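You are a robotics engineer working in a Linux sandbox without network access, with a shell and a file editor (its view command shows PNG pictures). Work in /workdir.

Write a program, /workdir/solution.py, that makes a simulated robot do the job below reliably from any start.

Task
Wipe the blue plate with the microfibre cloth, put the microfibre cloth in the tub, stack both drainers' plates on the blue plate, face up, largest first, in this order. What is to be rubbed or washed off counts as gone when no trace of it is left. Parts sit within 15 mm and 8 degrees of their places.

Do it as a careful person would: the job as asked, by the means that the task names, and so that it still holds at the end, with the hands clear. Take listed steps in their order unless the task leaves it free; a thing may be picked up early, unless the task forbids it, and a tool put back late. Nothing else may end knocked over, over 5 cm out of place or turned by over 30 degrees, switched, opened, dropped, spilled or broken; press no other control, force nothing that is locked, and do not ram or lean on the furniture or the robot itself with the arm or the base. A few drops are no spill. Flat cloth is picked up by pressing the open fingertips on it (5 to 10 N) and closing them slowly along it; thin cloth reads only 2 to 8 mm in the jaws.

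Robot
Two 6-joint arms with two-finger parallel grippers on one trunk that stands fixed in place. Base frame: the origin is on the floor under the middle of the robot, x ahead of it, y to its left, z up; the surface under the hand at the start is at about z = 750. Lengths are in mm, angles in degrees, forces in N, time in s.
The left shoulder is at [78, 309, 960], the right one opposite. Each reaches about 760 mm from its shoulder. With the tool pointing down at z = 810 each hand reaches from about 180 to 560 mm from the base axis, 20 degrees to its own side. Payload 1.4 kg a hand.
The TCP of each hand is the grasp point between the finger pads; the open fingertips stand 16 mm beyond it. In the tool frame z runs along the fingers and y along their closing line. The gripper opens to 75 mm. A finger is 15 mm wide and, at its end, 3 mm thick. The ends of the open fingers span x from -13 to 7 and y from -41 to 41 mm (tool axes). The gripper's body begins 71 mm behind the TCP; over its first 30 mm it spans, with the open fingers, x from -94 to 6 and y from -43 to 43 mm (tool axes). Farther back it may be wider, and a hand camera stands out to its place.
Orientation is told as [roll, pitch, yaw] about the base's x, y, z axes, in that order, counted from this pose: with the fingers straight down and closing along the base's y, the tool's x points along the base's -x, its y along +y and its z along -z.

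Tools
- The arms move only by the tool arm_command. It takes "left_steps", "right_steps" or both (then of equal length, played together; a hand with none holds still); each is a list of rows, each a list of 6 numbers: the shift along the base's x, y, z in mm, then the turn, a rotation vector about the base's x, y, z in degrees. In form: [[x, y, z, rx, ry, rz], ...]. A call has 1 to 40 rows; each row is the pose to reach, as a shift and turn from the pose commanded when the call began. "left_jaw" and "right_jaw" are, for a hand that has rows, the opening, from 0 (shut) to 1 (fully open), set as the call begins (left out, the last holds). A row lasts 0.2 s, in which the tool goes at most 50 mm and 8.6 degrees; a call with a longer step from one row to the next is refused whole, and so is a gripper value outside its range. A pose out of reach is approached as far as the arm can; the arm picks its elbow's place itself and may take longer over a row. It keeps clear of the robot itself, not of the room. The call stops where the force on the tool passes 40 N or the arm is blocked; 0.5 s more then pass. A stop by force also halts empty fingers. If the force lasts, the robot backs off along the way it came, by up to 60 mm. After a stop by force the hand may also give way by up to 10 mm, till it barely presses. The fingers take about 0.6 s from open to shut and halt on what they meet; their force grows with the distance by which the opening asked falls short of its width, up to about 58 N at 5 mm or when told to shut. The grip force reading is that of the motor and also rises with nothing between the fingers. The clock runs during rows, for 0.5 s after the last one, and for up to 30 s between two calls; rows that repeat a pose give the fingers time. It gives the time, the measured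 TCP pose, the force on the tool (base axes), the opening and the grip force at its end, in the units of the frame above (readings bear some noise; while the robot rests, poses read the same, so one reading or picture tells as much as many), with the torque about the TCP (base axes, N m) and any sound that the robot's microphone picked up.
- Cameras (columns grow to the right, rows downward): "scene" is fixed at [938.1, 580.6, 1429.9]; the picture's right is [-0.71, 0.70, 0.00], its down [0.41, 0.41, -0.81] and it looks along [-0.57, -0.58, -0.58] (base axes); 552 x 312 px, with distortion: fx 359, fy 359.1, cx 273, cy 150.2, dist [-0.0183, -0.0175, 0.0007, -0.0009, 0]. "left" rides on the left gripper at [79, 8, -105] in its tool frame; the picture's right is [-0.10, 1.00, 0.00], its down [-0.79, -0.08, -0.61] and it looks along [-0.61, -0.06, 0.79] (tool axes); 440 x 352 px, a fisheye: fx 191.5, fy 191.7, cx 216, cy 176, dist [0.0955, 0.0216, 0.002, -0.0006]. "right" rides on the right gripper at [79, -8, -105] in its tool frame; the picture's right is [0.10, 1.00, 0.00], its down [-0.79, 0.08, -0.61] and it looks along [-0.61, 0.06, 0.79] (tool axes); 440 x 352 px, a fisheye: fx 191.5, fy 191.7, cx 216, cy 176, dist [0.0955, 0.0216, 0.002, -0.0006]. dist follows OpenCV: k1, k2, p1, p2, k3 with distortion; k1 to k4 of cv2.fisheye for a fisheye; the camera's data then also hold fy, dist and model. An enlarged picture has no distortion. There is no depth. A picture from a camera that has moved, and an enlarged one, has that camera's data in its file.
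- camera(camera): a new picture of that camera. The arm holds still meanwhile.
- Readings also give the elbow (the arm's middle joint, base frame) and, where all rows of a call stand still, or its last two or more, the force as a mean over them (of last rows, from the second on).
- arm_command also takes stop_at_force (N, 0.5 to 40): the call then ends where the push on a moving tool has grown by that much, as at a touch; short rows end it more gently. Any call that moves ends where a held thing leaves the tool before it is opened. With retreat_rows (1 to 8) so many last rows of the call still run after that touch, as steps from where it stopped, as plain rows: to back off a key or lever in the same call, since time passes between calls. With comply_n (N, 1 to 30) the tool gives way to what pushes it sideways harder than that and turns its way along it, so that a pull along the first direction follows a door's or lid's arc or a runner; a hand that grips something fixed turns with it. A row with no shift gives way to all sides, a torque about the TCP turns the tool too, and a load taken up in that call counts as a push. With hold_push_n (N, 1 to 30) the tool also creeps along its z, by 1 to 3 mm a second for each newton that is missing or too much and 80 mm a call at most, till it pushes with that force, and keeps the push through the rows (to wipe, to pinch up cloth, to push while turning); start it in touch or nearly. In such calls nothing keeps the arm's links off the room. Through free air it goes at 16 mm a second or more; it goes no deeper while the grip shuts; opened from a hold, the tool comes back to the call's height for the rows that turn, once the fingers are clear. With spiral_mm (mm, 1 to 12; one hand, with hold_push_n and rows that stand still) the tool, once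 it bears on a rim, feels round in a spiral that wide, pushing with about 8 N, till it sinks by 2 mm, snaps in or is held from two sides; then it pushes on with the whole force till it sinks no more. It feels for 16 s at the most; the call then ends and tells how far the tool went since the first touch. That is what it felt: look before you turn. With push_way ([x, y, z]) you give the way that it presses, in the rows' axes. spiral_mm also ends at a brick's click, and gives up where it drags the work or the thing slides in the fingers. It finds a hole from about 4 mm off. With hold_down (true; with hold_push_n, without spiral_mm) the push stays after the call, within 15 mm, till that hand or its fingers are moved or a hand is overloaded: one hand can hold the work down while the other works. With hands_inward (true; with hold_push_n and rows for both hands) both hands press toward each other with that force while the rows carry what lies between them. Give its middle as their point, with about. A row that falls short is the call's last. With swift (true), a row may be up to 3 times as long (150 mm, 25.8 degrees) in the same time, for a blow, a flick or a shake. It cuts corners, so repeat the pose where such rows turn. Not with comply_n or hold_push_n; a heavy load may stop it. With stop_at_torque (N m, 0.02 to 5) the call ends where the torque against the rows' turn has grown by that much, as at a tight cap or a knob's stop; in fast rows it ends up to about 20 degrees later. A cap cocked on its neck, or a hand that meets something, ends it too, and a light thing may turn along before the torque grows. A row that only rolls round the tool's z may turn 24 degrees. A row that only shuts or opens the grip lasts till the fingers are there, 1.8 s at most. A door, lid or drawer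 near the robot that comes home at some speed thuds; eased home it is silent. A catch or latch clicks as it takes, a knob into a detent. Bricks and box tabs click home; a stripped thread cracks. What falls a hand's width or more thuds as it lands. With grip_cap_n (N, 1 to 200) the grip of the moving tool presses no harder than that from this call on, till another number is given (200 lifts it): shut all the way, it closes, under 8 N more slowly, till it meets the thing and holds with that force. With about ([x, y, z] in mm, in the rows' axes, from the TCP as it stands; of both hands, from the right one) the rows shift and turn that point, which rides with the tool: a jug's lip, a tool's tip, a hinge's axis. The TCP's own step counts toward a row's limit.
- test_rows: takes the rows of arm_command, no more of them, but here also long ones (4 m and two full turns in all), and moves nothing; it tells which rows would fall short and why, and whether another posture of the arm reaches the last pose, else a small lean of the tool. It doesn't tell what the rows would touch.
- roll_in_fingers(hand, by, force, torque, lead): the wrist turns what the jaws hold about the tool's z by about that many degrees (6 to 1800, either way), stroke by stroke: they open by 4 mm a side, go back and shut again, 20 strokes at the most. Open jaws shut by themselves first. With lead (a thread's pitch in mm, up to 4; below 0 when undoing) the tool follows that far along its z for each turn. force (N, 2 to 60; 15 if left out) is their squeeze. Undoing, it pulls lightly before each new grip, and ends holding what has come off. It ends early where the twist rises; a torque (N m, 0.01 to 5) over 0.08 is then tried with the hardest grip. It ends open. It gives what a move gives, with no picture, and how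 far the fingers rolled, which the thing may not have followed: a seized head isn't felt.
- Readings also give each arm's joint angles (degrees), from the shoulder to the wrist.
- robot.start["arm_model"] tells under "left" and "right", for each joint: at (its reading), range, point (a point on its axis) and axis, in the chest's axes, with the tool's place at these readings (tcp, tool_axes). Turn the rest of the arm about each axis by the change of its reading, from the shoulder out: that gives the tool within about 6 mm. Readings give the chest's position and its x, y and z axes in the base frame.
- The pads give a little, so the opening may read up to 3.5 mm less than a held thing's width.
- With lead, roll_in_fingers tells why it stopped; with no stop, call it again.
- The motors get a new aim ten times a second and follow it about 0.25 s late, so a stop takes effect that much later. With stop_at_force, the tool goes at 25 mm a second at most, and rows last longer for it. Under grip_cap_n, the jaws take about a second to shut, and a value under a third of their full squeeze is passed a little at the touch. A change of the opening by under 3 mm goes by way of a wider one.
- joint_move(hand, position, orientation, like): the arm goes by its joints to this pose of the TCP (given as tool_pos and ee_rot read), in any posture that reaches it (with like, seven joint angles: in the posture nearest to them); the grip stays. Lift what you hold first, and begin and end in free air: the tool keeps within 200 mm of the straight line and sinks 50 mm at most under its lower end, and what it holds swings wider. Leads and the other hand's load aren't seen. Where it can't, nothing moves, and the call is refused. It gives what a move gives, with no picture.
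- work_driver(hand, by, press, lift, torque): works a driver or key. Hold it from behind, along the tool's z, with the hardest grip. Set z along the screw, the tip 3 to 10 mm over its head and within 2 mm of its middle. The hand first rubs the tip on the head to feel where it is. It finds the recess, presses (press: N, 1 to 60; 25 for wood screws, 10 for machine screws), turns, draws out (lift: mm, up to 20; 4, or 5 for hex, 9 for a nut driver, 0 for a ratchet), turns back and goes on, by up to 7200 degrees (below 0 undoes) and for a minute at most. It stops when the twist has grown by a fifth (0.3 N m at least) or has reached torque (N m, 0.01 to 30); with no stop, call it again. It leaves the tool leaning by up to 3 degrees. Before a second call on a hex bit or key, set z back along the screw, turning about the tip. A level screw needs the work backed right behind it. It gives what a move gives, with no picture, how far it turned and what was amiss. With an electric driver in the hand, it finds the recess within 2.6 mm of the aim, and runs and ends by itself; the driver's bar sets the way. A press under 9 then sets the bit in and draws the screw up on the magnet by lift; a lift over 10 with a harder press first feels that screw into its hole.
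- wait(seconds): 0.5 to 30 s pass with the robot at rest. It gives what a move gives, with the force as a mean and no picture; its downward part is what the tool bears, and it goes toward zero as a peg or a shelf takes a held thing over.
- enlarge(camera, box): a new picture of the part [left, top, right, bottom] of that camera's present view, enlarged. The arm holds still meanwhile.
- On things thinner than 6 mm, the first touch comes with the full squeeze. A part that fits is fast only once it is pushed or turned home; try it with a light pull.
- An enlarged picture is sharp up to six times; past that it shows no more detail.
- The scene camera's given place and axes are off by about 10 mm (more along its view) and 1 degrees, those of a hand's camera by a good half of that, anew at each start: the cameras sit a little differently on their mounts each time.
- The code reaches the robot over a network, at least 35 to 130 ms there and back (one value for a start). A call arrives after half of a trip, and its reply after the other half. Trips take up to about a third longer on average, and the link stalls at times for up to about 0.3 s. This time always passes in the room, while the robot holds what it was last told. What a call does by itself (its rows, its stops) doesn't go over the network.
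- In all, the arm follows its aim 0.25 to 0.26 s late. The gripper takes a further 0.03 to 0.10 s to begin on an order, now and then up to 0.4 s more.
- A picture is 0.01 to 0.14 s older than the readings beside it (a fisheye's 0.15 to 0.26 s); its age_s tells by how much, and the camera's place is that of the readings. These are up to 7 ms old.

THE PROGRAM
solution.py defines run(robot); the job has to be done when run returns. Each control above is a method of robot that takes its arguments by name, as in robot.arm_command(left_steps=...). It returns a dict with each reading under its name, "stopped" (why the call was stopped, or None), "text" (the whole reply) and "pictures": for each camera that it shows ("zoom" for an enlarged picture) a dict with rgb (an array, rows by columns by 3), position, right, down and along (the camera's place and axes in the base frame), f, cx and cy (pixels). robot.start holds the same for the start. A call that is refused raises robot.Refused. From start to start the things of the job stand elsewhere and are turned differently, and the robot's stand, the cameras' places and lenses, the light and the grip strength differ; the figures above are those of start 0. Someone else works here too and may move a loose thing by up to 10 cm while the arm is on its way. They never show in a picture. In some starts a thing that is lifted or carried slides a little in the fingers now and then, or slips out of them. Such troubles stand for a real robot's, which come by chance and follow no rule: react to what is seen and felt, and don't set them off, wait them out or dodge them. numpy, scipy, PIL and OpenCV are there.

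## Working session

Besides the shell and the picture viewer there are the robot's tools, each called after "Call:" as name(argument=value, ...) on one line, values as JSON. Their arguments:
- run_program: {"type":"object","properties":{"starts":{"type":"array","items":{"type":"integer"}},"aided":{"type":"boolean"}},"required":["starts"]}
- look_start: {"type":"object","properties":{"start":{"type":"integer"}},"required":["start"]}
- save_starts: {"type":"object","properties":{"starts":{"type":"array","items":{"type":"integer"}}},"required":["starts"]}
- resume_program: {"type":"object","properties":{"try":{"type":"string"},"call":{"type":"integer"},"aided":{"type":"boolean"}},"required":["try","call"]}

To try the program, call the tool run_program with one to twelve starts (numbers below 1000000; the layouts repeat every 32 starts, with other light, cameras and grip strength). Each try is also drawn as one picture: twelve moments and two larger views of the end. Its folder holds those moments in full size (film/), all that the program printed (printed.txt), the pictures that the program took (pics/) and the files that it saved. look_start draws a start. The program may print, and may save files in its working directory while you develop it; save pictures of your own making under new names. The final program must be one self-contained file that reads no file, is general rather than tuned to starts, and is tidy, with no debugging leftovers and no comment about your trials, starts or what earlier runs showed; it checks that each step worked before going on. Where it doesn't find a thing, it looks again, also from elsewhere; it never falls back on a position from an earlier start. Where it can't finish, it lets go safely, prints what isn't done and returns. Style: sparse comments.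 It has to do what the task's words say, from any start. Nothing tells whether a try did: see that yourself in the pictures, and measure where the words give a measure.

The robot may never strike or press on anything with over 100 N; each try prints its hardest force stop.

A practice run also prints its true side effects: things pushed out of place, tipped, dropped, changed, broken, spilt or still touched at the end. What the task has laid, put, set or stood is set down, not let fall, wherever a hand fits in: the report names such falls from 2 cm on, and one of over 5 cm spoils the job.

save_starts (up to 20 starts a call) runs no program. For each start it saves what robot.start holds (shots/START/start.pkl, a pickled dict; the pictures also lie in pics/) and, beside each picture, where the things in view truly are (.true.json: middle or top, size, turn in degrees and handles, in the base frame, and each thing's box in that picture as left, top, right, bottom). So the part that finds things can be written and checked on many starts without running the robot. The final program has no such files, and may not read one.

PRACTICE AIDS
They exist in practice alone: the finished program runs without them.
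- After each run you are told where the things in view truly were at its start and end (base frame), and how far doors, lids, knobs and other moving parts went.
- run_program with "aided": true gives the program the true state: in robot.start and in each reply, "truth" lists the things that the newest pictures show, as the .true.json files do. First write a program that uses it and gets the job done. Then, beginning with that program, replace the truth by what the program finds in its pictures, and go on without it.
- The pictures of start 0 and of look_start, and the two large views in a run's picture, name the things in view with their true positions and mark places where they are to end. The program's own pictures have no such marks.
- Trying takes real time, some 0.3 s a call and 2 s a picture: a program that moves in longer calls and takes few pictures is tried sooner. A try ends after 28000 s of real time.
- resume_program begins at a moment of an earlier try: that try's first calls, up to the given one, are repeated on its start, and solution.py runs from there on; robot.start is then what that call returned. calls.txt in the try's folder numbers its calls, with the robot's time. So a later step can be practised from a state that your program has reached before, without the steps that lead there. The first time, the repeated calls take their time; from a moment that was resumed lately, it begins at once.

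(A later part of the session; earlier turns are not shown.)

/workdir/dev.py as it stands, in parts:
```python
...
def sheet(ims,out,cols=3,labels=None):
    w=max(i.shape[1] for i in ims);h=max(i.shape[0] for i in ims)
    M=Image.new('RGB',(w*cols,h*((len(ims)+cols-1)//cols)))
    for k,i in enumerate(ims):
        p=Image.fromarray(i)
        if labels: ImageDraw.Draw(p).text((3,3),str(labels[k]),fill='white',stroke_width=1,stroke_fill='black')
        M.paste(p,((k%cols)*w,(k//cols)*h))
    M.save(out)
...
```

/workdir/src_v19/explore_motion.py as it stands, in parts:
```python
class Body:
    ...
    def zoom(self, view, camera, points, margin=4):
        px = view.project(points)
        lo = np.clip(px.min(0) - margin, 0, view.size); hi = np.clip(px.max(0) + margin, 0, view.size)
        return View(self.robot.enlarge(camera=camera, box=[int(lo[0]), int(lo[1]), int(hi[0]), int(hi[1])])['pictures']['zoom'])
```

Call:
run_program(starts=[65,66,67,68,69,70,71,72,73,74,75,76])

```text
start 65: the program ran to its end; ended at 386 s after 261 calls; force stops 0; side effects: none; picture: runs/045_start65/film.png
truly, at the start (base frame, mm): microfibre cloth middle [577.0, -271.0, 767.0], its own corners [[469.0, -238.0, 756.0], [576.0, -273.0, 753.0], [626.0, -313.0, 753.0], [579.0, -275.0, 791.0]], 31% lying open; blue plate middle [440.0, -40.0, 765.0], turned -90.0 degrees; cloth tub top [585.0, 200.0, 754.0], turned -90.0 degrees; enamel plate middle [364.0, 368.0, 849.0], turned -63.0 degrees; enamel plate middle [344.0, -455.0, 848.0], turned 108.0 degrees; snack plate middle [366.0, 317.0, 833.0], turned -59.0 degrees; snack plate middle [371.0, 273.0, 833.0], turned -59.0 degrees; snack plate middle [350.0, -404.0, 833.0], turned 108.0 degrees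; cake plate middle [376.0, 222.0, 819.0], turned -59.0 degrees; cake plate middle [356.0, -353.0, 819.0], turned 108.0 degrees; sambal dish middle [381.0, 172.0, 803.0], turned -59.0 degrees; sambal dish middle [361.0, -303.0, 803.0], turned 108.0 degrees; plate drainer middle [356.0, -352.0, 828.0], turned 83.0 degrees; plate drainer middle [372.0, 265.0, 828.0], turned -84.0 degrees; checked towel middle [344.0, -648.0, 777.0], its own corners [[334.0, -630.0, 751.0], [364.0, -743.0, 773.0], [316.0, -654.0, 800.0], [364.0, -518.0, 751.0]], 17% lying open
truly, at the end (base frame, mm): microfibre cloth middle [551.0, 218.0, 777.0], its own corners [[549.0, 105.0, 759.0], [543.0, 241.0, 798.0], [621.0, 203.0, 757.0], [563.0, 267.0, 803.0]], 25% lying open; blue plate middle [440.0, -40.0, 765.0], turned -90.0 degrees; cloth tub top [585.0, 200.0, 754.0], turned -90.0 degrees; enamel plate middle [437.0, -40.0, 772.0], turned -37.0 degrees; enamel plate middle [439.0, -40.0, 778.0], turned 58.0 degrees; snack plate middle [435.0, -35.0, 789.0], turned -39.0 degrees; snack plate middle [437.0, -38.0, 795.0], turned -41.0 degrees; snack plate middle [438.0, -38.0, 782.0], turned 55.0 degrees; cake plate middle [436.0, -40.0, 799.0], turned -36.0 degrees; cake plate middle [434.0, -38.0, 805.0], turned 50.0 degrees; sambal dish middle [438.0, -38.0, 817.0], turned -35.0 degrees; sambal dish middle [440.0, -37.0, 811.0], turned 51.0 degrees; plate drainer middle [375.0, 270.0, 828.0], turned -82.0 degrees; plate drainer middle [358.0, -354.0, 828.0], turned 82.0 degrees; tub middle [585.0, 200.0, 772.0], turned -90.0 degrees; hanging loop middle [621.0, 184.0, 757.0]
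Done.

start 66: the program ran to its end; ended at 437 s after 299 calls; force stops 0; side effects: none; picture: runs/045_start66/film.png
truly, at the start (base frame, mm): microfibre cloth middle [577.0, -221.0, 767.0], its own corners [[469.0, -188.0, 756.0], [576.0, -223.0, 753.0], [626.0, -263.0, 753.0], [579.0, -225.0, 791.0]], 31% lying open; blue plate middle [440.0, 10.0, 765.0], turned -90.0 degrees; cloth tub top [585.0, 250.0, 754.0], turned -90.0 degrees; enamel plate middle [380.0, 412.0, 848.0], turned -67.0 degrees; enamel plate middle [326.0, -403.0, 848.0], turned 112.0 degrees; snack plate middle [379.0, 360.0, 833.0], turned -67.0 degrees; snack plate middle [378.0, 316.0, 833.0], turned -67.0 degrees; snack plate middle [330.0, -351.0, 833.0], turned 115.0 degrees; cake plate middle [376.0, 265.0, 819.0], turned -67.0 degrees; cake plate middle [331.0, -299.0, 819.0], turned 112.0 degrees; sambal dish middle [375.0, 215.0, 803.0], turned -67.0 degrees; sambal dish middle [333.0, -249.0, 803.0], turned 112.0 degrees; plate drainer middle [377.0, 308.0, 828.0], turned -92.0 degrees; plate drainer middle [331.0, -299.0, 828.0], turned 87.0 degrees; tub middle [585.0, 250.0, 772.0], turned -90.0 degrees
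truly, at the end (base frame, mm): microfibre cloth middle [607.0, 250.0, 781.0], its own corners [[522.0, 291.0, 759.0], [593.0, 243.0, 814.0], [608.0, 257.0, 756.0], [657.0, 269.0, 757.0]], 27% lying open; blue plate middle [440.0, 10.0, 765.0], turned -90.0 degrees; cloth tub top [585.0, 250.0, 754.0], turned -90.0 degrees; enamel plate middle [436.0, 15.0, 772.0], turned -41.0 degrees; enamel plate middle [439.0, 15.0, 778.0], turned 57.0 degrees; snack plate middle [439.0, 11.0, 788.0], turned -45.0 degrees; snack plate middle [437.0, 11.0, 794.0], turned -42.0 degrees; snack plate middle [442.0, 13.0, 782.0], turned 59.0 degrees; cake plate middle [435.0, 11.0, 798.0], turned -35.0 degrees; cake plate middle [439.0, 13.0, 805.0], turned 56.0 degrees; sambal dish middle [436.0, 16.0, 817.0], turned -34.0 degrees; sambal dish middle [439.0, 15.0, 811.0], turned 55.0 degrees; plate drainer middle [332.0, -304.0, 828.0], turned 86.0 degrees; plate drainer middle [378.0, 310.0, 828.0], turned -91.0 degrees; tub middle [585.0, 250.0, 772.0], turned -90.0 degrees; checked towel middle [344.0, -598.0, 777.0], its own corners [[334.0, -580.0, 751.0], [364.0, -693.0, 773.0], [316.0, -604.0, 800.0], [364.0, -468.0, 751.0]], 17% lying open
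Setback: the cloth does not lie in the tub
Done.

start 67: the program ran to its end; ended at 401 s after 259 calls; force stops 0; side effects: none; picture: runs/045_start67/film.png
truly, at the start (base frame, mm): microfibre cloth middle [627.0, -271.0, 768.0], its own corners [[519.0, -240.0, 763.0], [626.0, -274.0, 753.0], [676.0, -313.0, 753.0], [629.0, -275.0, 791.0]], 31% lying open; blue plate middle [490.0, -40.0, 765.0], turned -90.0 degrees; cloth tub top [635.0, 200.0, 754.0], turned -90.0 degrees; enamel plate middle [419.0, 370.0, 848.0], turned -65.0 degrees; enamel plate middle [410.0, -445.0, 848.0], turned 103.0 degrees; snack plate middle [419.0, 318.0, 833.0], turned -65.0 degrees; snack plate middle [419.0, 274.0, 833.0], turned -65.0 degrees; snack plate middle [421.0, -394.0, 833.0], turned 103.0 degrees; cake plate middle [419.0, 222.0, 819.0], turned -65.0 degrees; cake plate middle [432.0, -344.0, 819.0], turned 103.0 degrees; sambal dish middle [419.0, 172.0, 803.0], turned -65.0 degrees; sambal dish middle [442.0, -295.0, 803.0], turned 103.0 degrees; checked towel middle [394.0, -648.0, 777.0], its own corners [[384.0, -630.0, 751.0], [414.0, -743.0, 773.0], [366.0, -654.0, 800.0], [413.0, -518.0, 751.0]], 17% lying open; plate drainer middle [419.0, 266.0, 828.0], turned -90.0 degrees; plate drainer middle [432.0, -344.0, 828.0], turned 78.0 degrees
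truly, at the end (base frame, mm): microfibre cloth middle [642.0, 214.0, 775.0], its own corners [[591.0, 113.0, 757.0], [641.0, 212.0, 800.0], [640.0, 222.0, 756.0], [633.0, 215.0, 823.0]], 30% lying open; blue plate middle [490.0, -40.0, 765.0], turned -90.0 degrees; enamel plate middle [491.0, -40.0, 772.0], turned -47.0 degrees; enamel plate middle [490.0, -37.0, 778.0], turned 58.0 degrees; snack plate middle [488.0, -40.0, 788.0], turned -46.0 degrees; snack plate middle [491.0, -41.0, 794.0], turned -44.0 degrees; snack plate middle [488.0, -38.0, 782.0], turned 57.0 degrees; cake plate middle [489.0, -39.0, 798.0], turned -42.0 degrees; cake plate middle [489.0, -40.0, 805.0], turned 50.0 degrees; sambal dish middle [490.0, -41.0, 817.0], turned -39.0 degrees; sambal dish middle [488.0, -38.0, 811.0], turned 50.0 degrees; plate drainer middle [419.0, 270.0, 828.0], turned -90.0 degrees; plate drainer middle [432.0, -347.0, 828.0], turned 77.0 degrees; tub middle [635.0, 200.0, 772.0], turned -90.0 degrees
Done.

start 68: the program ran to its end; ended at 388 s after 262 calls; force stops 0; side effects: none; picture: runs/045_start68/film.png
truly, at the start (base frame, mm): microfibre cloth middle [627.0, -271.0, 767.0], its own corners [[519.0, -238.0, 756.0], [626.0, -273.0, 753.0], [676.0, -313.0, 753.0], [629.0, -275.0, 791.0]], 31% lying open; blue plate middle [490.0, -40.0, 765.0], turned -90.0 degrees; cloth tub top [635.0, 200.0, 754.0], turned -90.0 degrees; enamel plate middle [412.0, 367.0, 848.0], turned -63.0 degrees; enamel plate middle [413.0, -459.0, 848.0], turned 112.0 degrees; snack plate middle [414.0, 316.0, 833.0], turned -63.0 degrees; snack plate middle [415.0, 272.0, 833.0], turned -63.0 degrees; snack plate middle [416.0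, -407.0, 833.0], turned 112.0 degrees; cake plate middle [417.0, 220.0, 819.0], turned -63.0 degrees; cake plate middle [419.0, -356.0, 819.0], turned 112.0 degrees; sambal dish middle [419.0, 170.0, 803.0], turned -63.0 degrees; sambal dish middle [421.0, -306.0, 803.0], turned 112.0 degrees; plate drainer middle [419.0, -355.0, 828.0], turned 87.0 degrees; plate drainer middle [416.0, 264.0, 828.0], turned -88.0 degrees; hanging loop middle [667.0, -339.0, 753.0]
truly, at the end (base frame, mm): microfibre cloth middle [609.0, 217.0, 776.0], its own corners [[550.0, 203.0, 813.0], [603.0, 257.0, 795.0], [691.0, 212.0, 769.0], [618.0, 146.0, 757.0]], 23% lying open; blue plate middle [490.0, -40.0, 765.0], turned -90.0 degrees; cloth tub top [635.0, 200.0, 754.0], turned -90.0 degrees; enamel plate middle [486.0, -38.0, 772.0], turned -42.0 degrees; enamel plate middle [488.0, -39.0, 778.0], turned 55.0 degrees; snack plate middle [492.0, -39.0, 788.0], turned -40.0 degrees; snack plate middle [495.0, -40.0, 794.0], turned -40.0 degrees; snack plate middle [492.0, -39.0, 782.0], turned 56.0 degrees; cake plate middle [488.0, -39.0, 798.0], turned -36.0 degrees; cake plate middle [485.0, -41.0, 805.0], turned 49.0 degrees; sambal dish middle [488.0, -42.0, 817.0], turned -43.0 degrees; sambal dish middle [489.0, -38.0, 811.0], turned 51.0 degrees; plate drainer middle [417.0, 266.0, 828.0], turned -87.0 degrees; plate drainer middle [420.0, -356.0, 828.0], turned 86.0 degrees; tub middle [635.0, 200.0, 772.0], turned -90.0 degrees
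Done.

start 69: the program ran to its end; ended at 384 s after 261 calls; force stops 0; side effects: none; picture: runs/045_start69/film.png
truly, at the start (base frame, mm): microfibre cloth middle [627.0, -271.0, 767.0], its own corners [[519.0, -238.0, 756.0], [626.0, -273.0, 753.0], [676.0, -313.0, 753.0], [629.0, -275.0, 791.0]], 31% lying open; blue plate middle [490.0, -40.0, 765.0], turned -90.0 degrees; cloth tub top [635.0, 200.0, 754.0], turned -90.0 degrees; enamel plate middle [446.0, 364.0, 848.0], turned -66.0 degrees; enamel plate middle [400.0, -441.0, 848.0], turned 105.0 degrees; snack plate middle [445.0, 313.0, 833.0], turned -66.0 degrees; snack plate middle [444.0, 269.0, 833.0], turned -66.0 degrees; snack plate middle [409.0, -390.0, 833.0], turned 105.0 degrees; cake plate middle [443.0, 217.0, 819.0], turned -66.0 degrees; cake plate middle [418.0, -339.0, 819.0], turned 105.0 degrees; sambal dish middle [442.0, 167.0, 803.0], turned -67.0 degrees; sambal dish middle [426.0, -290.0, 803.0], turned 105.0 degrees; plate drainer middle [418.0, -339.0, 828.0], turned 80.0 degrees; plate drainer middle [444.0, 261.0, 828.0], turned -91.0 degrees; hanging loop middle [667.0, -339.0, 753.0]
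truly, at the end (base frame, mm): microfibre cloth middle [620.0, 208.0, 774.0], its own corners [[621.0, 110.0, 757.0], [618.0, 207.0, 774.0], [690.0, 265.0, 763.0], [610.0, 234.0, 812.0]], 31% lying open; blue plate middle [490.0, -40.0, 765.0], turned -90.0 degrees; cloth tub top [635.0, 200.0, 754.0], turned -90.0 degrees; enamel plate middle [488.0, -37.0, 772.0], turned -37.0 degrees; enamel plate middle [491.0, -39.0, 778.0], turned 54.0 degrees; snack plate middle [485.0, -39.0, 789.0], turned -40.0 degrees; snack plate middle [487.0, -39.0, 795.0], turned -41.0 degrees; snack plate middle [484.0, -42.0, 783.0], turned 54.0 degrees; cake plate middle [488.0, -40.0, 799.0], turned -38.0 degrees; cake plate middle [484.0, -42.0, 805.0], turned 50.0 degrees; sambal dish middle [483.0, -38.0, 817.0], turned -38.0 degrees; sambal dish middle [483.0, -36.0, 811.0], turned 50.0 degrees; plate drainer middle [418.0, -342.0, 828.0], turned 79.0 degrees; plate drainer middle [445.0, 265.0, 828.0], turned -90.0 degrees; tub middle [635.0, 200.0, 772.0], turned -90.0 degrees
Done.

start 70: the program ran to its end; ended at 417 s after 276 calls; force stops 0; side effects: none; picture: runs/045_start70/film.png
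truly, at the start (base frame, mm): microfibre cloth middle [627.0, -271.0, 768.0], its own corners [[521.0, -242.0, 770.0], [626.0, -274.0, 753.0], [676.0, -313.0, 753.0], [629.0, -274.0, 792.0]], 31% lying open; blue plate middle [490.0, -40.0, 765.0], turned -90.0 degrees; cloth tub top [635.0, 200.0, 754.0], turned -90.0 degrees; enamel plate middle [426.0, 369.0, 848.0], turned -67.0 degrees; enamel plate middle [444.0, -441.0, 848.0], turned 106.0 degrees; snack plate middle [424.0, 317.0, 833.0], turned -67.0 degrees; snack plate middle [422.0, 273.0, 833.0], turned -67.0 degrees; snack plate middle [452.0, -390.0, 833.0], turned 106.0 degrees; cake plate middle [421.0, 222.0, 819.0], turned -67.0 degrees; cake plate middle [460.0, -339.0, 819.0], turned 106.0 degrees; sambal dish middle [419.0, 172.0, 803.0], turned -67.0 degrees; sambal dish middle [467.0, -290.0, 803.0], turned 106.0 degrees; checked towel middle [394.0, -648.0, 777.0], its own corners [[384.0, -630.0, 751.0], [414.0, -743.0, 773.0], [366.0, -654.0, 800.0], [413.0, -518.0, 751.0]], 17% lying open; plate drainer middle [422.0, 265.0, 828.0], turned -92.0 degrees; plate drainer middle [460.0, -339.0, 828.0], turned 82.0 degrees
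truly, at the end (base frame, mm): microfibre cloth middle [622.0, 197.0, 777.0], its own corners [[656.0, 133.0, 757.0], [608.0, 182.0, 774.0], [719.0, 171.0, 772.0], [612.0, 216.0, 827.0]], 29% lying open; blue plate middle [490.0, -40.0, 765.0], turned -90.0 degrees; cloth tub top [635.0, 200.0, 754.0], turned -90.0 degrees; enamel plate middle [493.0, -40.0, 772.0], turned -37.0 degrees; enamel plate middle [492.0, -37.0, 778.0], turned 55.0 degrees; snack plate middle [496.0, -44.0, 788.0], turned -38.0 degrees; snack plate middle [496.0, -42.0, 794.0], turned -39.0 degrees; snack plate middle [494.0, -42.0, 782.0], turned 53.0 degrees; cake plate middle [492.0, -46.0, 798.0], turned -36.0 degrees; cake plate middle [490.0, -43.0, 805.0], turned 49.0 degrees; sambal dish middle [491.0, -41.0, 817.0], turned -37.0 degrees; sambal dish middle [491.0, -40.0, 811.0], turned 54.0 degrees; plate drainer middle [423.0, 267.0, 828.0], turned -92.0 degrees; plate drainer middle [459.0, -341.0, 828.0], turned 81.0 degrees; tub middle [635.0, 200.0, 772.0], turned -90.0 degrees
Done.

start 71: the program ran to its end; ended at 386 s after 252 calls; force stops 0; side effects: none; picture: runs/045_start71/film.png
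truly, at the start (base frame, mm): microfibre cloth middle [627.0, -271.0, 767.0], its own corners [[518.0, -238.0, 756.0], [626.0, -274.0, 753.0], [676.0, -313.0, 753.0], [629.0, -275.0, 791.0]], 31% lying open; blue plate middle [490.0, -40.0, 765.0], turned -90.0 degrees; cloth tub top [635.0, 200.0, 754.0], turned -90.0 degrees; enamel plate middle [430.0, 368.0, 848.0], turned -67.0 degrees; enamel plate middle [405.0, -444.0, 848.0], turned 117.0 degrees; snack plate middle [428.0, 317.0, 833.0], turned -67.0 degrees; snack plate middle [426.0, 273.0, 833.0], turned -67.0 degrees; snack plate middle [402.0, -392.0, 833.0], turned 117.0 degrees; cake plate middle [424.0, 221.0, 819.0], turned -67.0 degrees; cake plate middle [400.0, -341.0, 819.0], turned 117.0 degrees; sambal dish middle [422.0, 171.0, 803.0], turned -67.0 degrees; sambal dish middle [398.0, -291.0, 803.0], turned 117.0 degrees; plate drainer middle [400.0, -341.0, 828.0], turned 93.0 degrees; plate drainer middle [426.0, 265.0, 828.0], turned -92.0 degrees
truly, at the end (base frame, mm): microfibre cloth middle [620.0, 216.0, 777.0], its own corners [[599.0, 183.0, 757.0], [628.0, 213.0, 806.0], [655.0, 169.0, 759.0], [627.0, 233.0, 826.0]], 24% lying open; blue plate middle [490.0, -40.0, 765.0], turned -90.0 degrees; cloth tub top [635.0, 200.0, 754.0], turned -90.0 degrees; enamel plate middle [485.0, -36.0, 772.0], turned -45.0 degrees; enamel plate middle [487.0, -38.0, 778.0], turned 58.0 degrees; snack plate middle [487.0, -38.0, 788.0], turned -45.0 degrees; snack plate middle [488.0, -41.0, 794.0], turned -45.0 degrees; snack plate middle [486.0, -39.0, 782.0], turned 56.0 degrees; cake plate middle [482.0, -40.0, 798.0], turned -39.0 degrees; cake plate middle [482.0, -39.0, 805.0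], turned 50.0 degrees; sambal dish middle [486.0, -38.0, 817.0], turned -35.0 degrees; sambal dish middle [484.0, -37.0, 811.0], turned 55.0 degrees; plate drainer middle [401.0, -341.0, 828.0], turned 92.0 degrees; plate drainer middle [428.0, 270.0, 828.0], turned -91.0 degrees
Done.

start 72: the program ran to its end; ended at 406 s after 274 calls; force stops 0; side effects: none; picture: runs/045_start72/film.png
truly, at the start (base frame, mm): microfibre cloth middle [627.0, -271.0, 767.0], its own corners [[519.0, -238.0, 756.0], [626.0, -273.0, 753.0], [676.0, -313.0, 753.0], [629.0, -275.0, 791.0]], 31% lying open; blue plate middle [490.0, -40.0, 765.0], turned -90.0 degrees; cloth tub top [635.0, 200.0, 754.0], turned -90.0 degrees; enamel plate middle [440.0, 363.0, 848.0], turned -65.0 degrees; enamel plate middle [384.0, -459.0, 848.0], turned 109.0 degrees; snack plate middle [440.0, 311.0, 833.0], turned -65.0 degrees; snack plate middle [440.0, 267.0, 833.0], turned -65.0 degrees; snack plate middle [389.0, -407.0, 833.0], turned 109.0 degrees; cake plate middle [440.0, 216.0, 819.0], turned -65.0 degrees; cake plate middle [395.0, -356.0, 819.0], turned 109.0 degrees; sambal dish middle [440.0, 166.0, 803.0], turned -65.0 degrees; sambal dish middle [400.0, -306.0, 803.0], turned 109.0 degrees; plate drainer middle [440.0, 260.0, 828.0], turned -90.0 degrees; plate drainer middle [395.0, -356.0, 828.0], turned 84.0 degrees
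truly, at the end (base frame, mm): microfibre cloth middle [619.0, 206.0, 772.0], its own corners [[567.0, 138.0, 757.0], [602.0, 208.0, 773.0], [701.0, 180.0, 778.0], [628.0, 213.0, 816.0]], 31% lying open; blue plate middle [490.0, -40.0, 765.0], turned -90.0 degrees; cloth tub top [635.0, 200.0, 754.0], turned -90.0 degrees; enamel plate middle [486.0, -43.0, 772.0], turned -41.0 degrees; enamel plate middle [485.0, -39.0, 778.0], turned 52.0 degrees; snack plate middle [489.0, -41.0, 788.0], turned -45.0 degrees; snack plate middle [487.0, -38.0, 794.0], turned -44.0 degrees; snack plate middle [487.0, -39.0, 782.0], turned 52.0 degrees; cake plate middle [484.0, -39.0, 798.0], turned -39.0 degrees; cake plate middle [483.0, -38.0, 805.0], turned 50.0 degrees; sambal dish middle [488.0, -40.0, 817.0], turned -41.0 degrees; sambal dish middle [486.0, -39.0, 811.0], turned 51.0 degrees; plate drainer middle [402.0, -358.0, 828.0], turned 79.0 degrees; plate drainer middle [441.0, 264.0, 828.0], turned -89.0 degrees; tub middle [635.0, 200.0, 772.0], turned -90.0 degrees
Done.

start 73: the program ran to its end; ended at 376 s after 261 calls; force stops 0; side effects: none; picture: runs/045_start73/film.png
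truly, at the start (base frame, mm): microfibre cloth middle [627.0, -171.0, 767.0], its own corners [[518.0, -138.0, 756.0], [626.0, -174.0, 753.0], [676.0, -213.0, 753.0], [629.0, -175.0, 791.0]], 31% lying open; blue plate middle [490.0, 60.0, 765.0], turned -90.0 degrees; cloth tub top [635.0, 300.0, 754.0], turned -90.0 degrees; enamel plate middle [396.0, 466.0, 848.0], turned -64.0 degrees; enamel plate middle [427.0, -346.0, 848.0], turned 109.0 degrees; snack plate middle [397.0, 414.0, 833.0], turned -64.0 degrees; snack plate middle [397.0, 370.0, 833.0], turned -64.0 degrees; snack plate middle [433.0, -295.0, 833.0], turned 109.0 degrees; cake plate middle [398.0, 318.0, 819.0], turned -64.0 degrees; cake plate middle [438.0, -244.0, 819.0], turned 109.0 degrees; sambal dish middle [398.0, 268.0, 803.0], turned -65.0 degrees; sambal dish middle [443.0, -194.0, 803.0], turned 109.0 degrees; checked towel middle [394.0, -548.0, 777.0], its own corners [[384.0, -530.0, 751.0], [414.0, -643.0, 773.0], [366.0, -554.0, 800.0], [413.0, -418.0, 751.0]], 17% lying open; plate drainer middle [397.0, 362.0, 828.0], turned -89.0 degrees; plate drainer middle [438.0, -243.0, 828.0], turned 84.0 degrees
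truly, at the end (base frame, mm): microfibre cloth middle [630.0, 305.0, 773.0], its own corners [[594.0, 200.0, 757.0], [628.0, 316.0, 758.0], [668.0, 261.0, 758.0], [642.0, 304.0, 804.0]], 29% lying open; blue plate middle [490.0, 60.0, 765.0], turned -90.0 degrees; cloth tub top [635.0, 300.0, 754.0], turned -90.0 degrees; enamel plate middle [489.0, 59.0, 772.0], turned -42.0 degrees; enamel plate middle [492.0, 60.0, 778.0], turned 55.0 degrees; snack plate middle [492.0, 59.0, 788.0], turned -41.0 degrees; snack plate middle [495.0, 57.0, 794.0], turned -41.0 degrees; snack plate middle [491.0, 56.0, 782.0], turned 57.0 degrees; cake plate middle [493.0, 55.0, 798.0], turned -38.0 degrees; cake plate middle [494.0, 57.0, 805.0], turned 53.0 degrees; sambal dish middle [492.0, 59.0, 817.0], turned -37.0 degrees; sambal dish middle [491.0, 62.0, 811.0], turned 55.0 degrees; plate drainer middle [397.0, 367.0, 828.0], turned -89.0 degrees; plate drainer middle [440.0, -244.0, 828.0], turned 83.0 degrees; checked towel middle [394.0, -548.0, 777.0], its own corners [[384.0, -530.0, 751.0], [414.0, -643.0, 773.0], [366.0, -554.0, 800.0], [413.0, -418.0, 751.0]], 17% lying open; tub middle [635.0, 300.0, 772.0], turned -90.0 degrees
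Done.

start 74: the program ran to its end; ended at 375 s after 250 calls; force stops 0; side effects: none; picture: runs/045_start74/film.png
truly, at the start (base frame, mm): microfibre cloth middle [627.0, -271.0, 767.0], its own corners [[518.0, -238.0, 756.0], [626.0, -274.0, 753.0], [676.0, -313.0, 753.0], [629.0, -275.0, 791.0]], 31% lying open; blue plate middle [490.0, -40.0, 765.0], turned -90.0 degrees; cloth tub top [635.0, 200.0, 754.0], turned -90.0 degrees; enamel plate middle [421.0, 361.0, 848.0], turned -76.0 degrees; enamel plate middle [449.0, -444.0, 848.0], turned 115.0 degrees; snack plate middle [411.0, 310.0, 833.0], turned -76.0 degrees; snack plate middle [403.0, 267.0, 833.0], turned -76.0 degrees; snack plate middle [449.0, -392.0, 833.0], turned 115.0 degrees; cake plate middle [394.0, 216.0, 819.0], turned -76.0 degrees; cake plate middle [449.0, -341.0, 819.0], turned 115.0 degrees; sambal dish middle [385.0, 167.0, 803.0], turned -76.0 degrees; sambal dish middle [449.0, -291.0, 803.0], turned 115.0 degrees; checked towel middle [394.0, -648.0, 777.0], its own corners [[384.0, -630.0, 751.0], [414.0, -743.0, 773.0], [366.0, -654.0, 800.0], [413.0, -518.0, 751.0]], 17% lying open; plate drainer middle [402.0, 259.0, 828.0], turned -101.0 degrees; plate drainer middle [449.0, -340.0, 828.0], turned 90.0 degrees
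truly, at the end (base frame, mm): microfibre cloth middle [650.0, 218.0, 775.0], its own corners [[630.0, 156.0, 757.0], [646.0, 222.0, 793.0], [669.0, 148.0, 758.0], [635.0, 227.0, 818.0]], 28% lying open; blue plate middle [490.0, -40.0, 765.0], turned -90.0 degrees; cloth tub top [635.0, 200.0, 754.0], turned -90.0 degrees; enamel plate middle [492.0, -42.0, 772.0], turned -48.0 degrees; enamel plate middle [492.0, -39.0, 778.0], turned 55.0 degrees; snack plate middle [484.0, -37.0, 790.0], turned -45.0 degrees; snack plate middle [487.0, -39.0, 796.0], turned -44.0 degrees; snack plate middle [493.0, -40.0, 782.0], turned 56.0 degrees; cake plate middle [489.0, -40.0, 800.0], turned -42.0 degrees; cake plate middle [494.0, -36.0, 807.0], turned 47.0 degrees; sambal dish middle [491.0, -42.0, 819.0], turned -39.0 degrees; sambal dish middle [493.0, -38.0, 813.0], turned 50.0 degrees; plate drainer middle [403.0, 262.0, 828.0], turned -100.0 degrees; plate drainer middle [449.0, -341.0, 828.0], turned 90.0 degrees; tub middle [635.0, 200.0, 772.0], turned -90.0 degrees
Done.

start 75: the program ran to its end; ended at 393 s after 266 calls; force stops 0; side effects: none; picture: runs/045_start75/film.png
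truly, at the start (base frame, mm): microfibre cloth middle [577.0, -221.0, 767.0], its own corners [[469.0, -188.0, 756.0], [576.0, -223.0, 753.0], [626.0, -263.0, 753.0], [579.0, -225.0, 791.0]], 31% lying open; blue plate middle [440.0, 10.0, 765.0], turned -90.0 degrees; cloth tub top [585.0, 250.0, 754.0], turned -90.0 degrees; enamel plate middle [365.0, 414.0, 848.0], turned -69.0 degrees; enamel plate middle [359.0, -395.0, 848.0], turned 113.0 degrees; snack plate middle [362.0, 362.0, 833.0], turned -69.0 degrees; snack plate middle [359.0, 318.0, 833.0], turned -69.0 degrees; snack plate middle [360.0, -344.0, 833.0], turned 113.0 degrees; cake plate middle [356.0, 267.0, 819.0], turned -69.0 degrees; cake plate middle [359.0, -292.0, 819.0], turned 108.0 degrees; sambal dish middle [353.0, 217.0, 803.0], turned -69.0 degrees; sambal dish middle [363.0, -242.0, 803.0], turned 113.0 degrees; plate drainer middle [362.0, -292.0, 828.0], turned 89.0 degrees; plate drainer middle [359.0, 311.0, 828.0], turned -93.0 degrees; hanging loop middle [617.0, -289.0, 753.0]; checked towel middle [344.0, -598.0, 777.0], its own corners [[334.0, -580.0, 751.0], [364.0, -693.0, 773.0], [316.0, -604.0, 800.0], [364.0, -468.0, 751.0]], 17% lying open
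truly, at the end (base frame, mm): microfibre cloth middle [576.0, 259.0, 775.0], its own corners [[501.0, 227.0, 778.0], [557.0, 262.0, 796.0], [644.0, 224.0, 756.0], [577.0, 339.0, 789.0]], 31% lying open; blue plate middle [440.0, 10.0, 765.0], turned -90.0 degrees; cloth tub top [585.0, 250.0, 754.0], turned -90.0 degrees; enamel plate middle [438.0, 7.0, 772.0], turned -45.0 degrees; enamel plate middle [438.0, 10.0, 778.0], turned 59.0 degrees; snack plate middle [439.0, 7.0, 788.0], turned -44.0 degrees; snack plate middle [440.0, 6.0, 794.0], turned -43.0 degrees; snack plate middle [438.0, 7.0, 782.0], turned 60.0 degrees; cake plate middle [439.0, 6.0, 798.0], turned -43.0 degrees; cake plate middle [440.0, 9.0, 805.0], turned 55.0 degrees; sambal dish middle [437.0, 11.0, 817.0], turned -42.0 degrees; sambal dish middle [438.0, 11.0, 811.0], turned 54.0 degrees; plate drainer middle [360.0, 313.0, 828.0], turned -93.0 degrees; plate drainer middle [362.0, -294.0, 828.0], turned 88.0 degrees; tub middle [585.0, 250.0, 772.0], turned -90.0 degrees; checked towel middle [344.0, -598.0, 777.0], its own corners [[334.0, -580.0, 751.0], [364.0, -693.0, 773.0], [316.0, -604.0, 800.0], [364.0, -468.0, 751.0]], 17% lying open
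Done.

start 76: the program ran to its end; ended at 409 s after 260 calls; force stops 0; side effects: none; picture: runs/045_start76/film.png
truly, at the start (base frame, mm): microfibre cloth middle [577.0, -221.0, 767.0], its own corners [[468.0, -188.0, 756.0], [576.0, -224.0, 753.0], [626.0, -263.0, 753.0], [579.0, -225.0, 791.0]], 31% lying open; blue plate middle [440.0, 10.0, 765.0], turned -90.0 degrees; cloth tub top [585.0, 250.0, 754.0], turned -90.0 degrees; enamel plate middle [388.0, 419.0, 848.0], turned -63.0 degrees; enamel plate middle [358.0, -397.0, 848.0], turned 108.0 degrees; snack plate middle [390.0, 368.0, 833.0], turned -63.0 degrees; snack plate middle [392.0, 324.0, 833.0], turned -63.0 degrees; snack plate middle [364.0, -346.0, 833.0], turned 108.0 degrees; cake plate middle [394.0, 272.0, 819.0], turned -63.0 degrees; cake plate middle [370.0, -295.0, 819.0], turned 108.0 degrees; sambal dish middle [397.0, 222.0, 803.0], turned -63.0 degrees; sambal dish middle [376.0, -245.0, 803.0], turned 108.0 degrees; checked towel middle [344.0, -598.0, 777.0], its own corners [[334.0, -580.0, 751.0], [364.0, -693.0, 773.0], [316.0, -604.0, 800.0], [363.0, -468.0, 751.0]], 17% lying open; plate drainer middle [392.0, 316.0, 828.0], turned -88.0 degrees; plate drainer middle [370.0, -294.0, 828.0], turned 83.0 degrees; tub middle [585.0, 250.0, 772.0], turned -90.0 degrees
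truly, at the end (base frame, mm): microfibre cloth middle [588.0, 277.0, 773.0], its own corners [[556.0, 181.0, 757.0], [575.0, 279.0, 773.0], [646.0, 274.0, 769.0], [570.0, 278.0, 804.0]], 31% lying open; blue plate middle [440.0, 10.0, 765.0], turned -90.0 degrees; cloth tub top [585.0, 250.0, 754.0], turned -90.0 degrees; enamel plate middle [440.0, 8.0, 772.0], turned -38.0 degrees; enamel plate middle [439.0, 10.0, 778.0], turned 57.0 degrees; snack plate middle [437.0, 10.0, 788.0], turned -42.0 degrees; snack plate middle [440.0, 8.0, 794.0], turned -43.0 degrees; snack plate middle [436.0, 9.0, 782.0], turned 55.0 degrees; cake plate middle [437.0, 8.0, 798.0], turned -35.0 degrees; cake plate middle [433.0, 9.0, 805.0], turned 49.0 degrees; sambal dish middle [436.0, 11.0, 817.0], turned -37.0 degrees; sambal dish middle [433.0, 13.0, 811.0], turned 52.0 degrees; plate drainer middle [371.0, -297.0, 828.0], turned 82.0 degrees; plate drainer middle [394.0, 320.0, 828.0], turned -86.0 degrees; tub middle [585.0, 250.0, 772.0], turned -90.0 degrees; checked towel middle [344.0, -598.0, 777.0], its own corners [[334.0, -580.0, 751.0], [364.0, -693.0, 773.0], [316.0, -604.0, 800.0], [363.0, -468.0, 751.0]], 17% lying open
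Done.
```

```bash
cd /workdir; cmp solution.py solution_045.py && cmp solution.py runs/045_start65/solution.py && echo same; cat runs/045_*/printed.txt | sort | uniq -c; python3 - <<'E'
import glob,numpy as np
from PIL import Image
from dev import sheet
ims=[];lab=[]
for d in sorted(glob.glob('runs/045_*')):
    fs=sorted(glob.glob(d+'/pics/*zoom.png')); print(d,len(fs),Image.open(fs[-1]).size if fs else None)
    if fs:
        im=Image.open(fs[-1]).convert('RGB'); s=min(440/im.size[0],380/im.size[1]); ims.append(np.array(im.resize((int(im.size[0]*s),int(im.size[1]*s)),Image.LANCZOS))); lab.append(d[9:])
sheet(ims,'pics/clean045.png',4,lab)
E
ls runs/045_start65/film; python3 -c "
from PIL import Image; import glob
print([Image.open(f).size for f in sorted(glob.glob('/workdir/runs/045_start65/film/*.png'))[-3:]])"
```

```text
same
     12 Done.
      1 Setback: the cloth does not lie in the tub
runs/045_start65 1 (440, 440)
runs/045_start66 1 (440, 440)
runs/045_start67 1 (440, 440)
runs/045_start68 1 (440, 440)
runs/045_start69 1 (440, 440)
runs/045_start70 1 (440, 440)
runs/045_start71 1 (440, 440)
runs/045_start72 1 (440, 440)
runs/045_start73 1 (440, 440)
runs/045_start74 1 (440, 440)
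runs/045_start75 1 (440, 440)
runs/045_start76 1 (440, 440)
00_0s.png
01_17s.png
02_39s.png
03_62s.png
04_81s.png
05_103s.png
06_135s.png
07_169s.png
08_209s.png
09_248s.png
10_310s.png
11_386s.png
[(640, 400), (640, 400), (640, 400)]
```

View /workdir/pics/clean045.png

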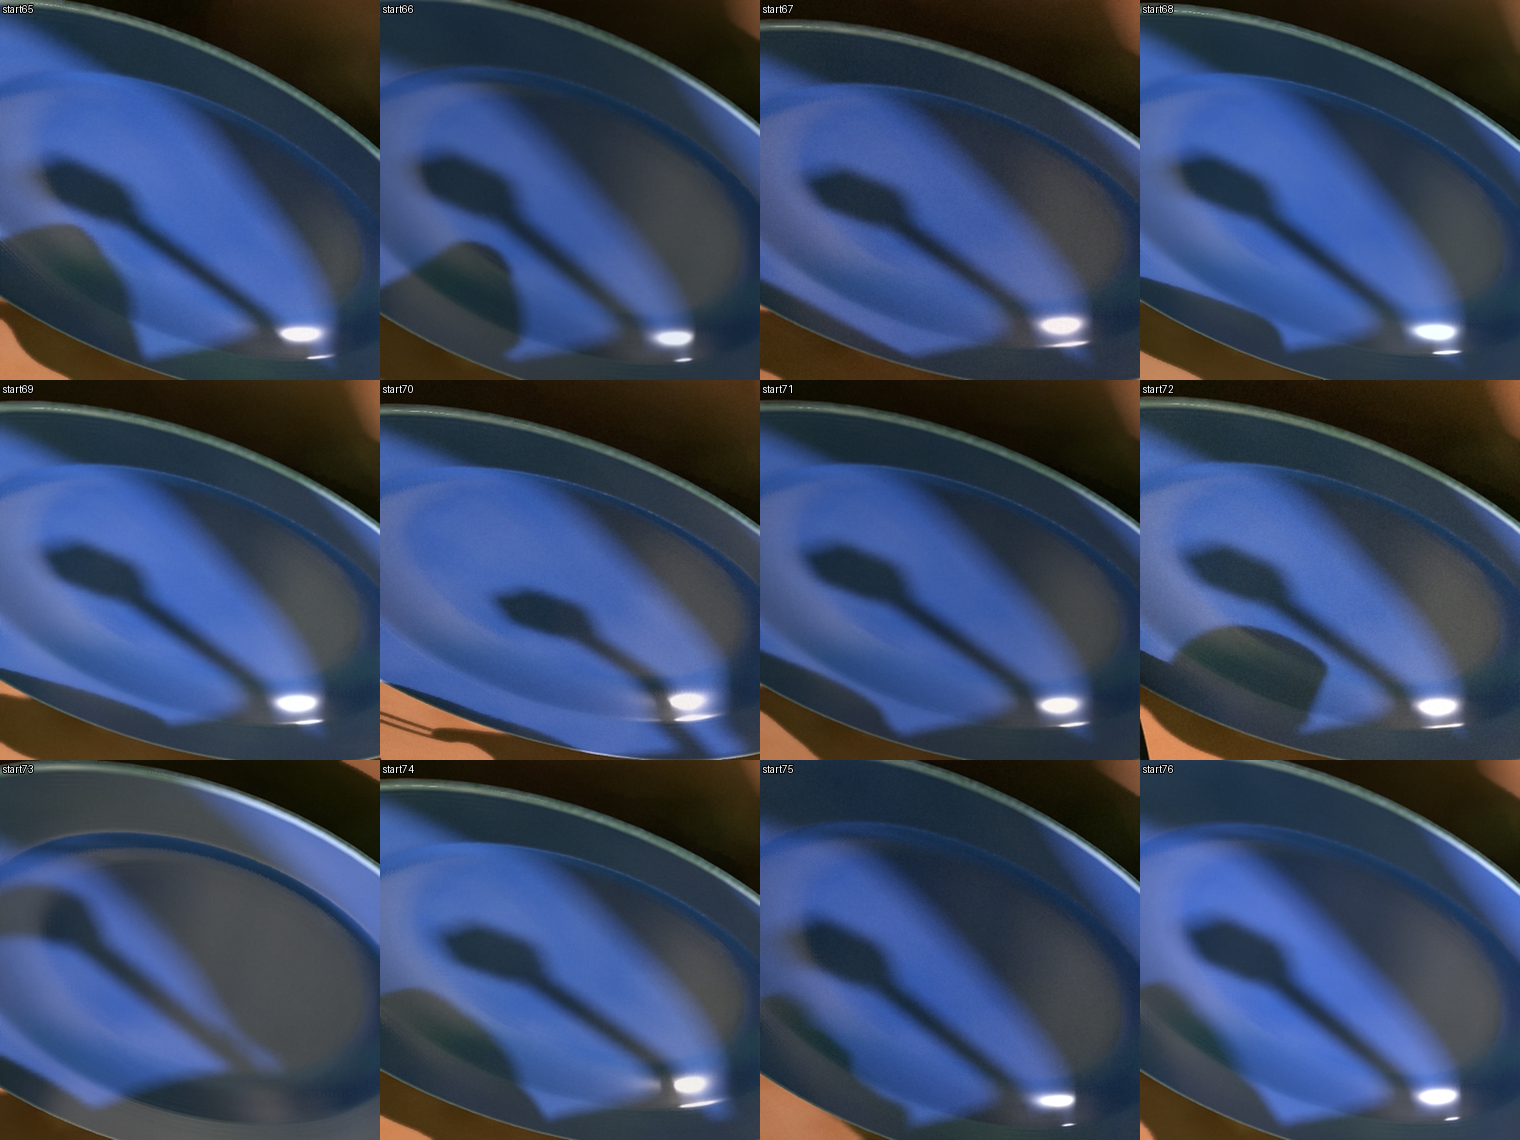

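```bash
cd /workdir && cmp solution.py solution_045.py && echo same && wc -l solution.py && cat ends.py && python3 ends.py "(130,130,430,360)" 045_start65 045_start66 045_start67 045_start68 045_start69 045_start70 045_start71 045_start72 045_start73 045_start74 045_start75 045_start76; ls -la pics/a.png; grep -nE "open\(|pickle|truth|imwrite|\.save\(" solution.py
```

```text
same
1405 solution.py
import sys,glob,numpy as np
from PIL import Image
from dev import sheet
box=eval(sys.argv[1]); ims=[];lab=[]
for r in sys.argv[2:]:
    f=sorted(glob.glob(f'runs/{r}/film/*.png'))[-1]; im=Image.open(f).convert('RGB').crop(box); ims.append(np.array(im.resize((440,440*im.size[1]//im.size[0]),Image.LANCZOS))); lab.append(r)
sheet(ims,'pics/a.png',min(4,len(ims)) if len(ims)!=6 else 3,lab)
-rw-r--r-- 1 agent agent 1851908 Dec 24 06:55 pics/a.png
```

View /workdir/pics/a.png

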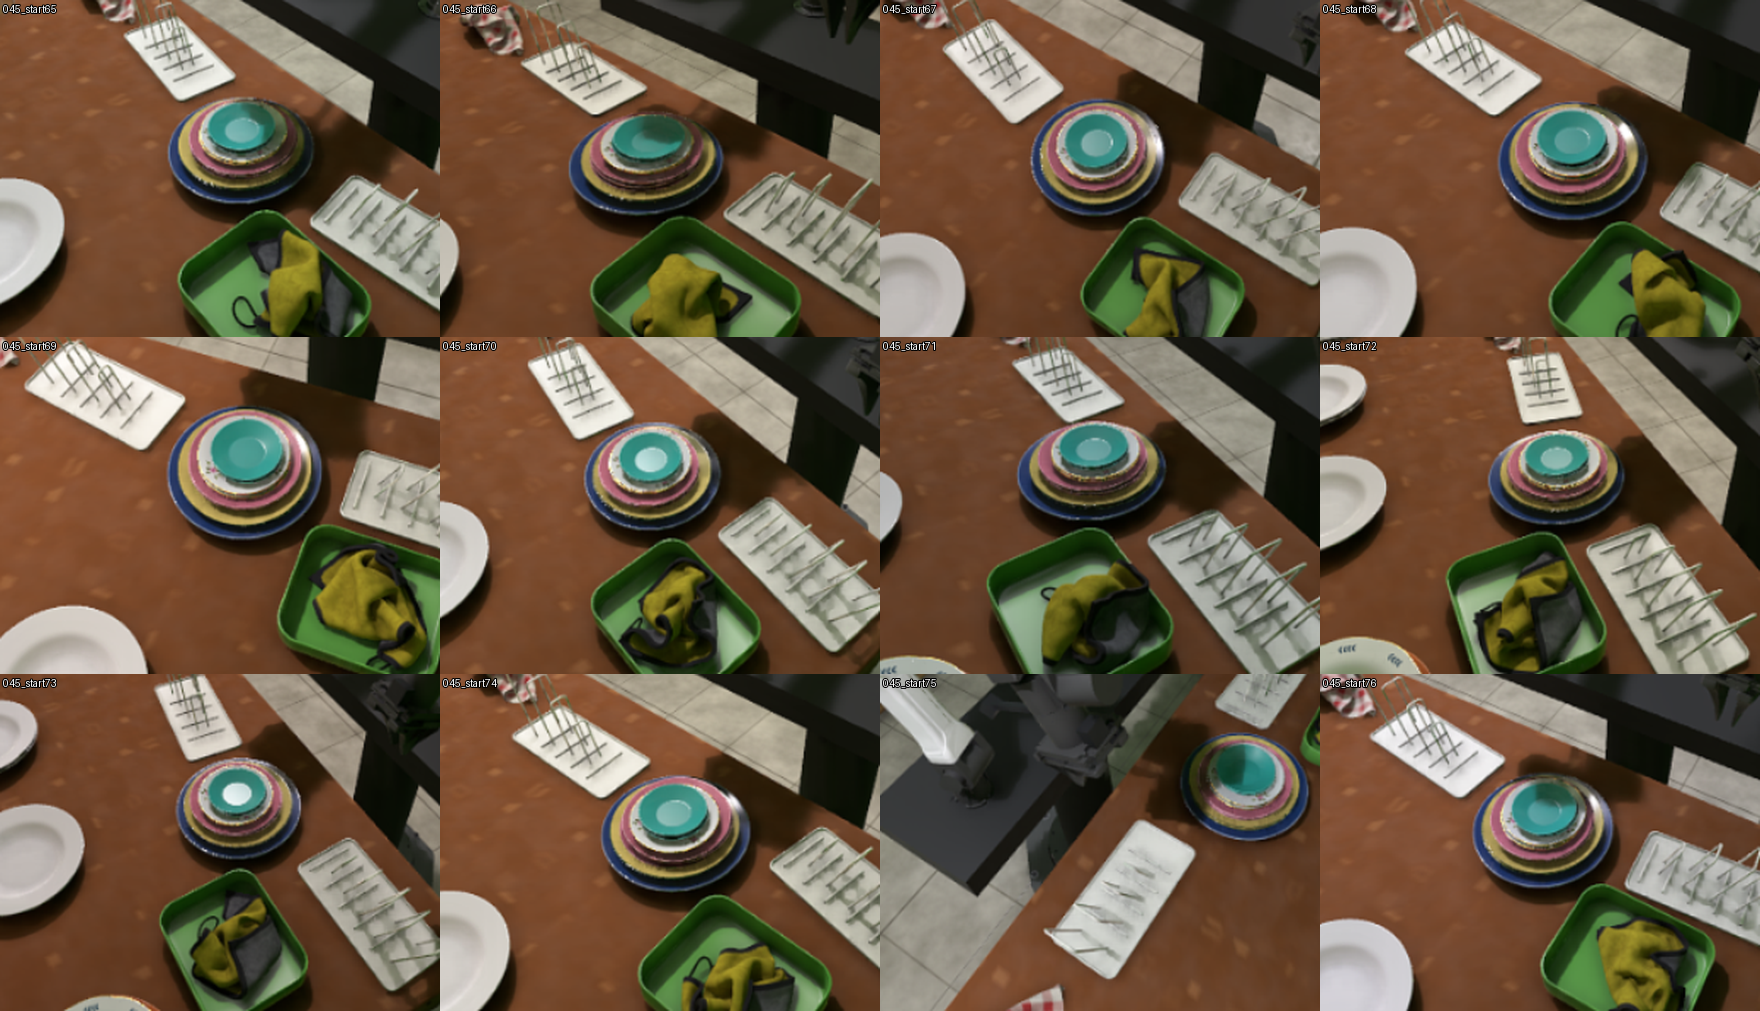

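```bash
cd /workdir && cat > tubs.py <<'E'
import glob,numpy as np,cv2
from PIL import Image
from dev import sheet
ims=[];lab=[]
for s in range(65,77):
    f=sorted(glob.glob(f'runs/045_start{s}/film/*.png'))[-1]
    im=Image.open(f).convert('RGB'); a=np.array(im)
    h=cv2.cvtColor(a,cv2.COLOR_RGB2HSV)
    m=((h[...,0]>40)&(h[...,0]<70)&(h[...,1]>110)&(h[...,2]>40)).astype(np.uint8)
    m=cv2.morphologyEx(m,cv2.MORPH_CLOSE,np.ones((9,9),np.uint8))
    n,l,st,c=cv2.connectedComponentsWithStats(m)
    k=1+np.argmax(st[1:,4]); x,y,w,hh=st[k,:4]; cx,cy=x+w//2,y+hh//2
    ims.append(np.array(im.crop((cx-90,cy-75,cx+90,cy+75)).resize((440,367),Image.LANCZOS))); lab.append(str(s))
sheet(ims,'pics/tubs045.png',4,lab)
E
python3 tubs.py
```

```text
(no output)
```

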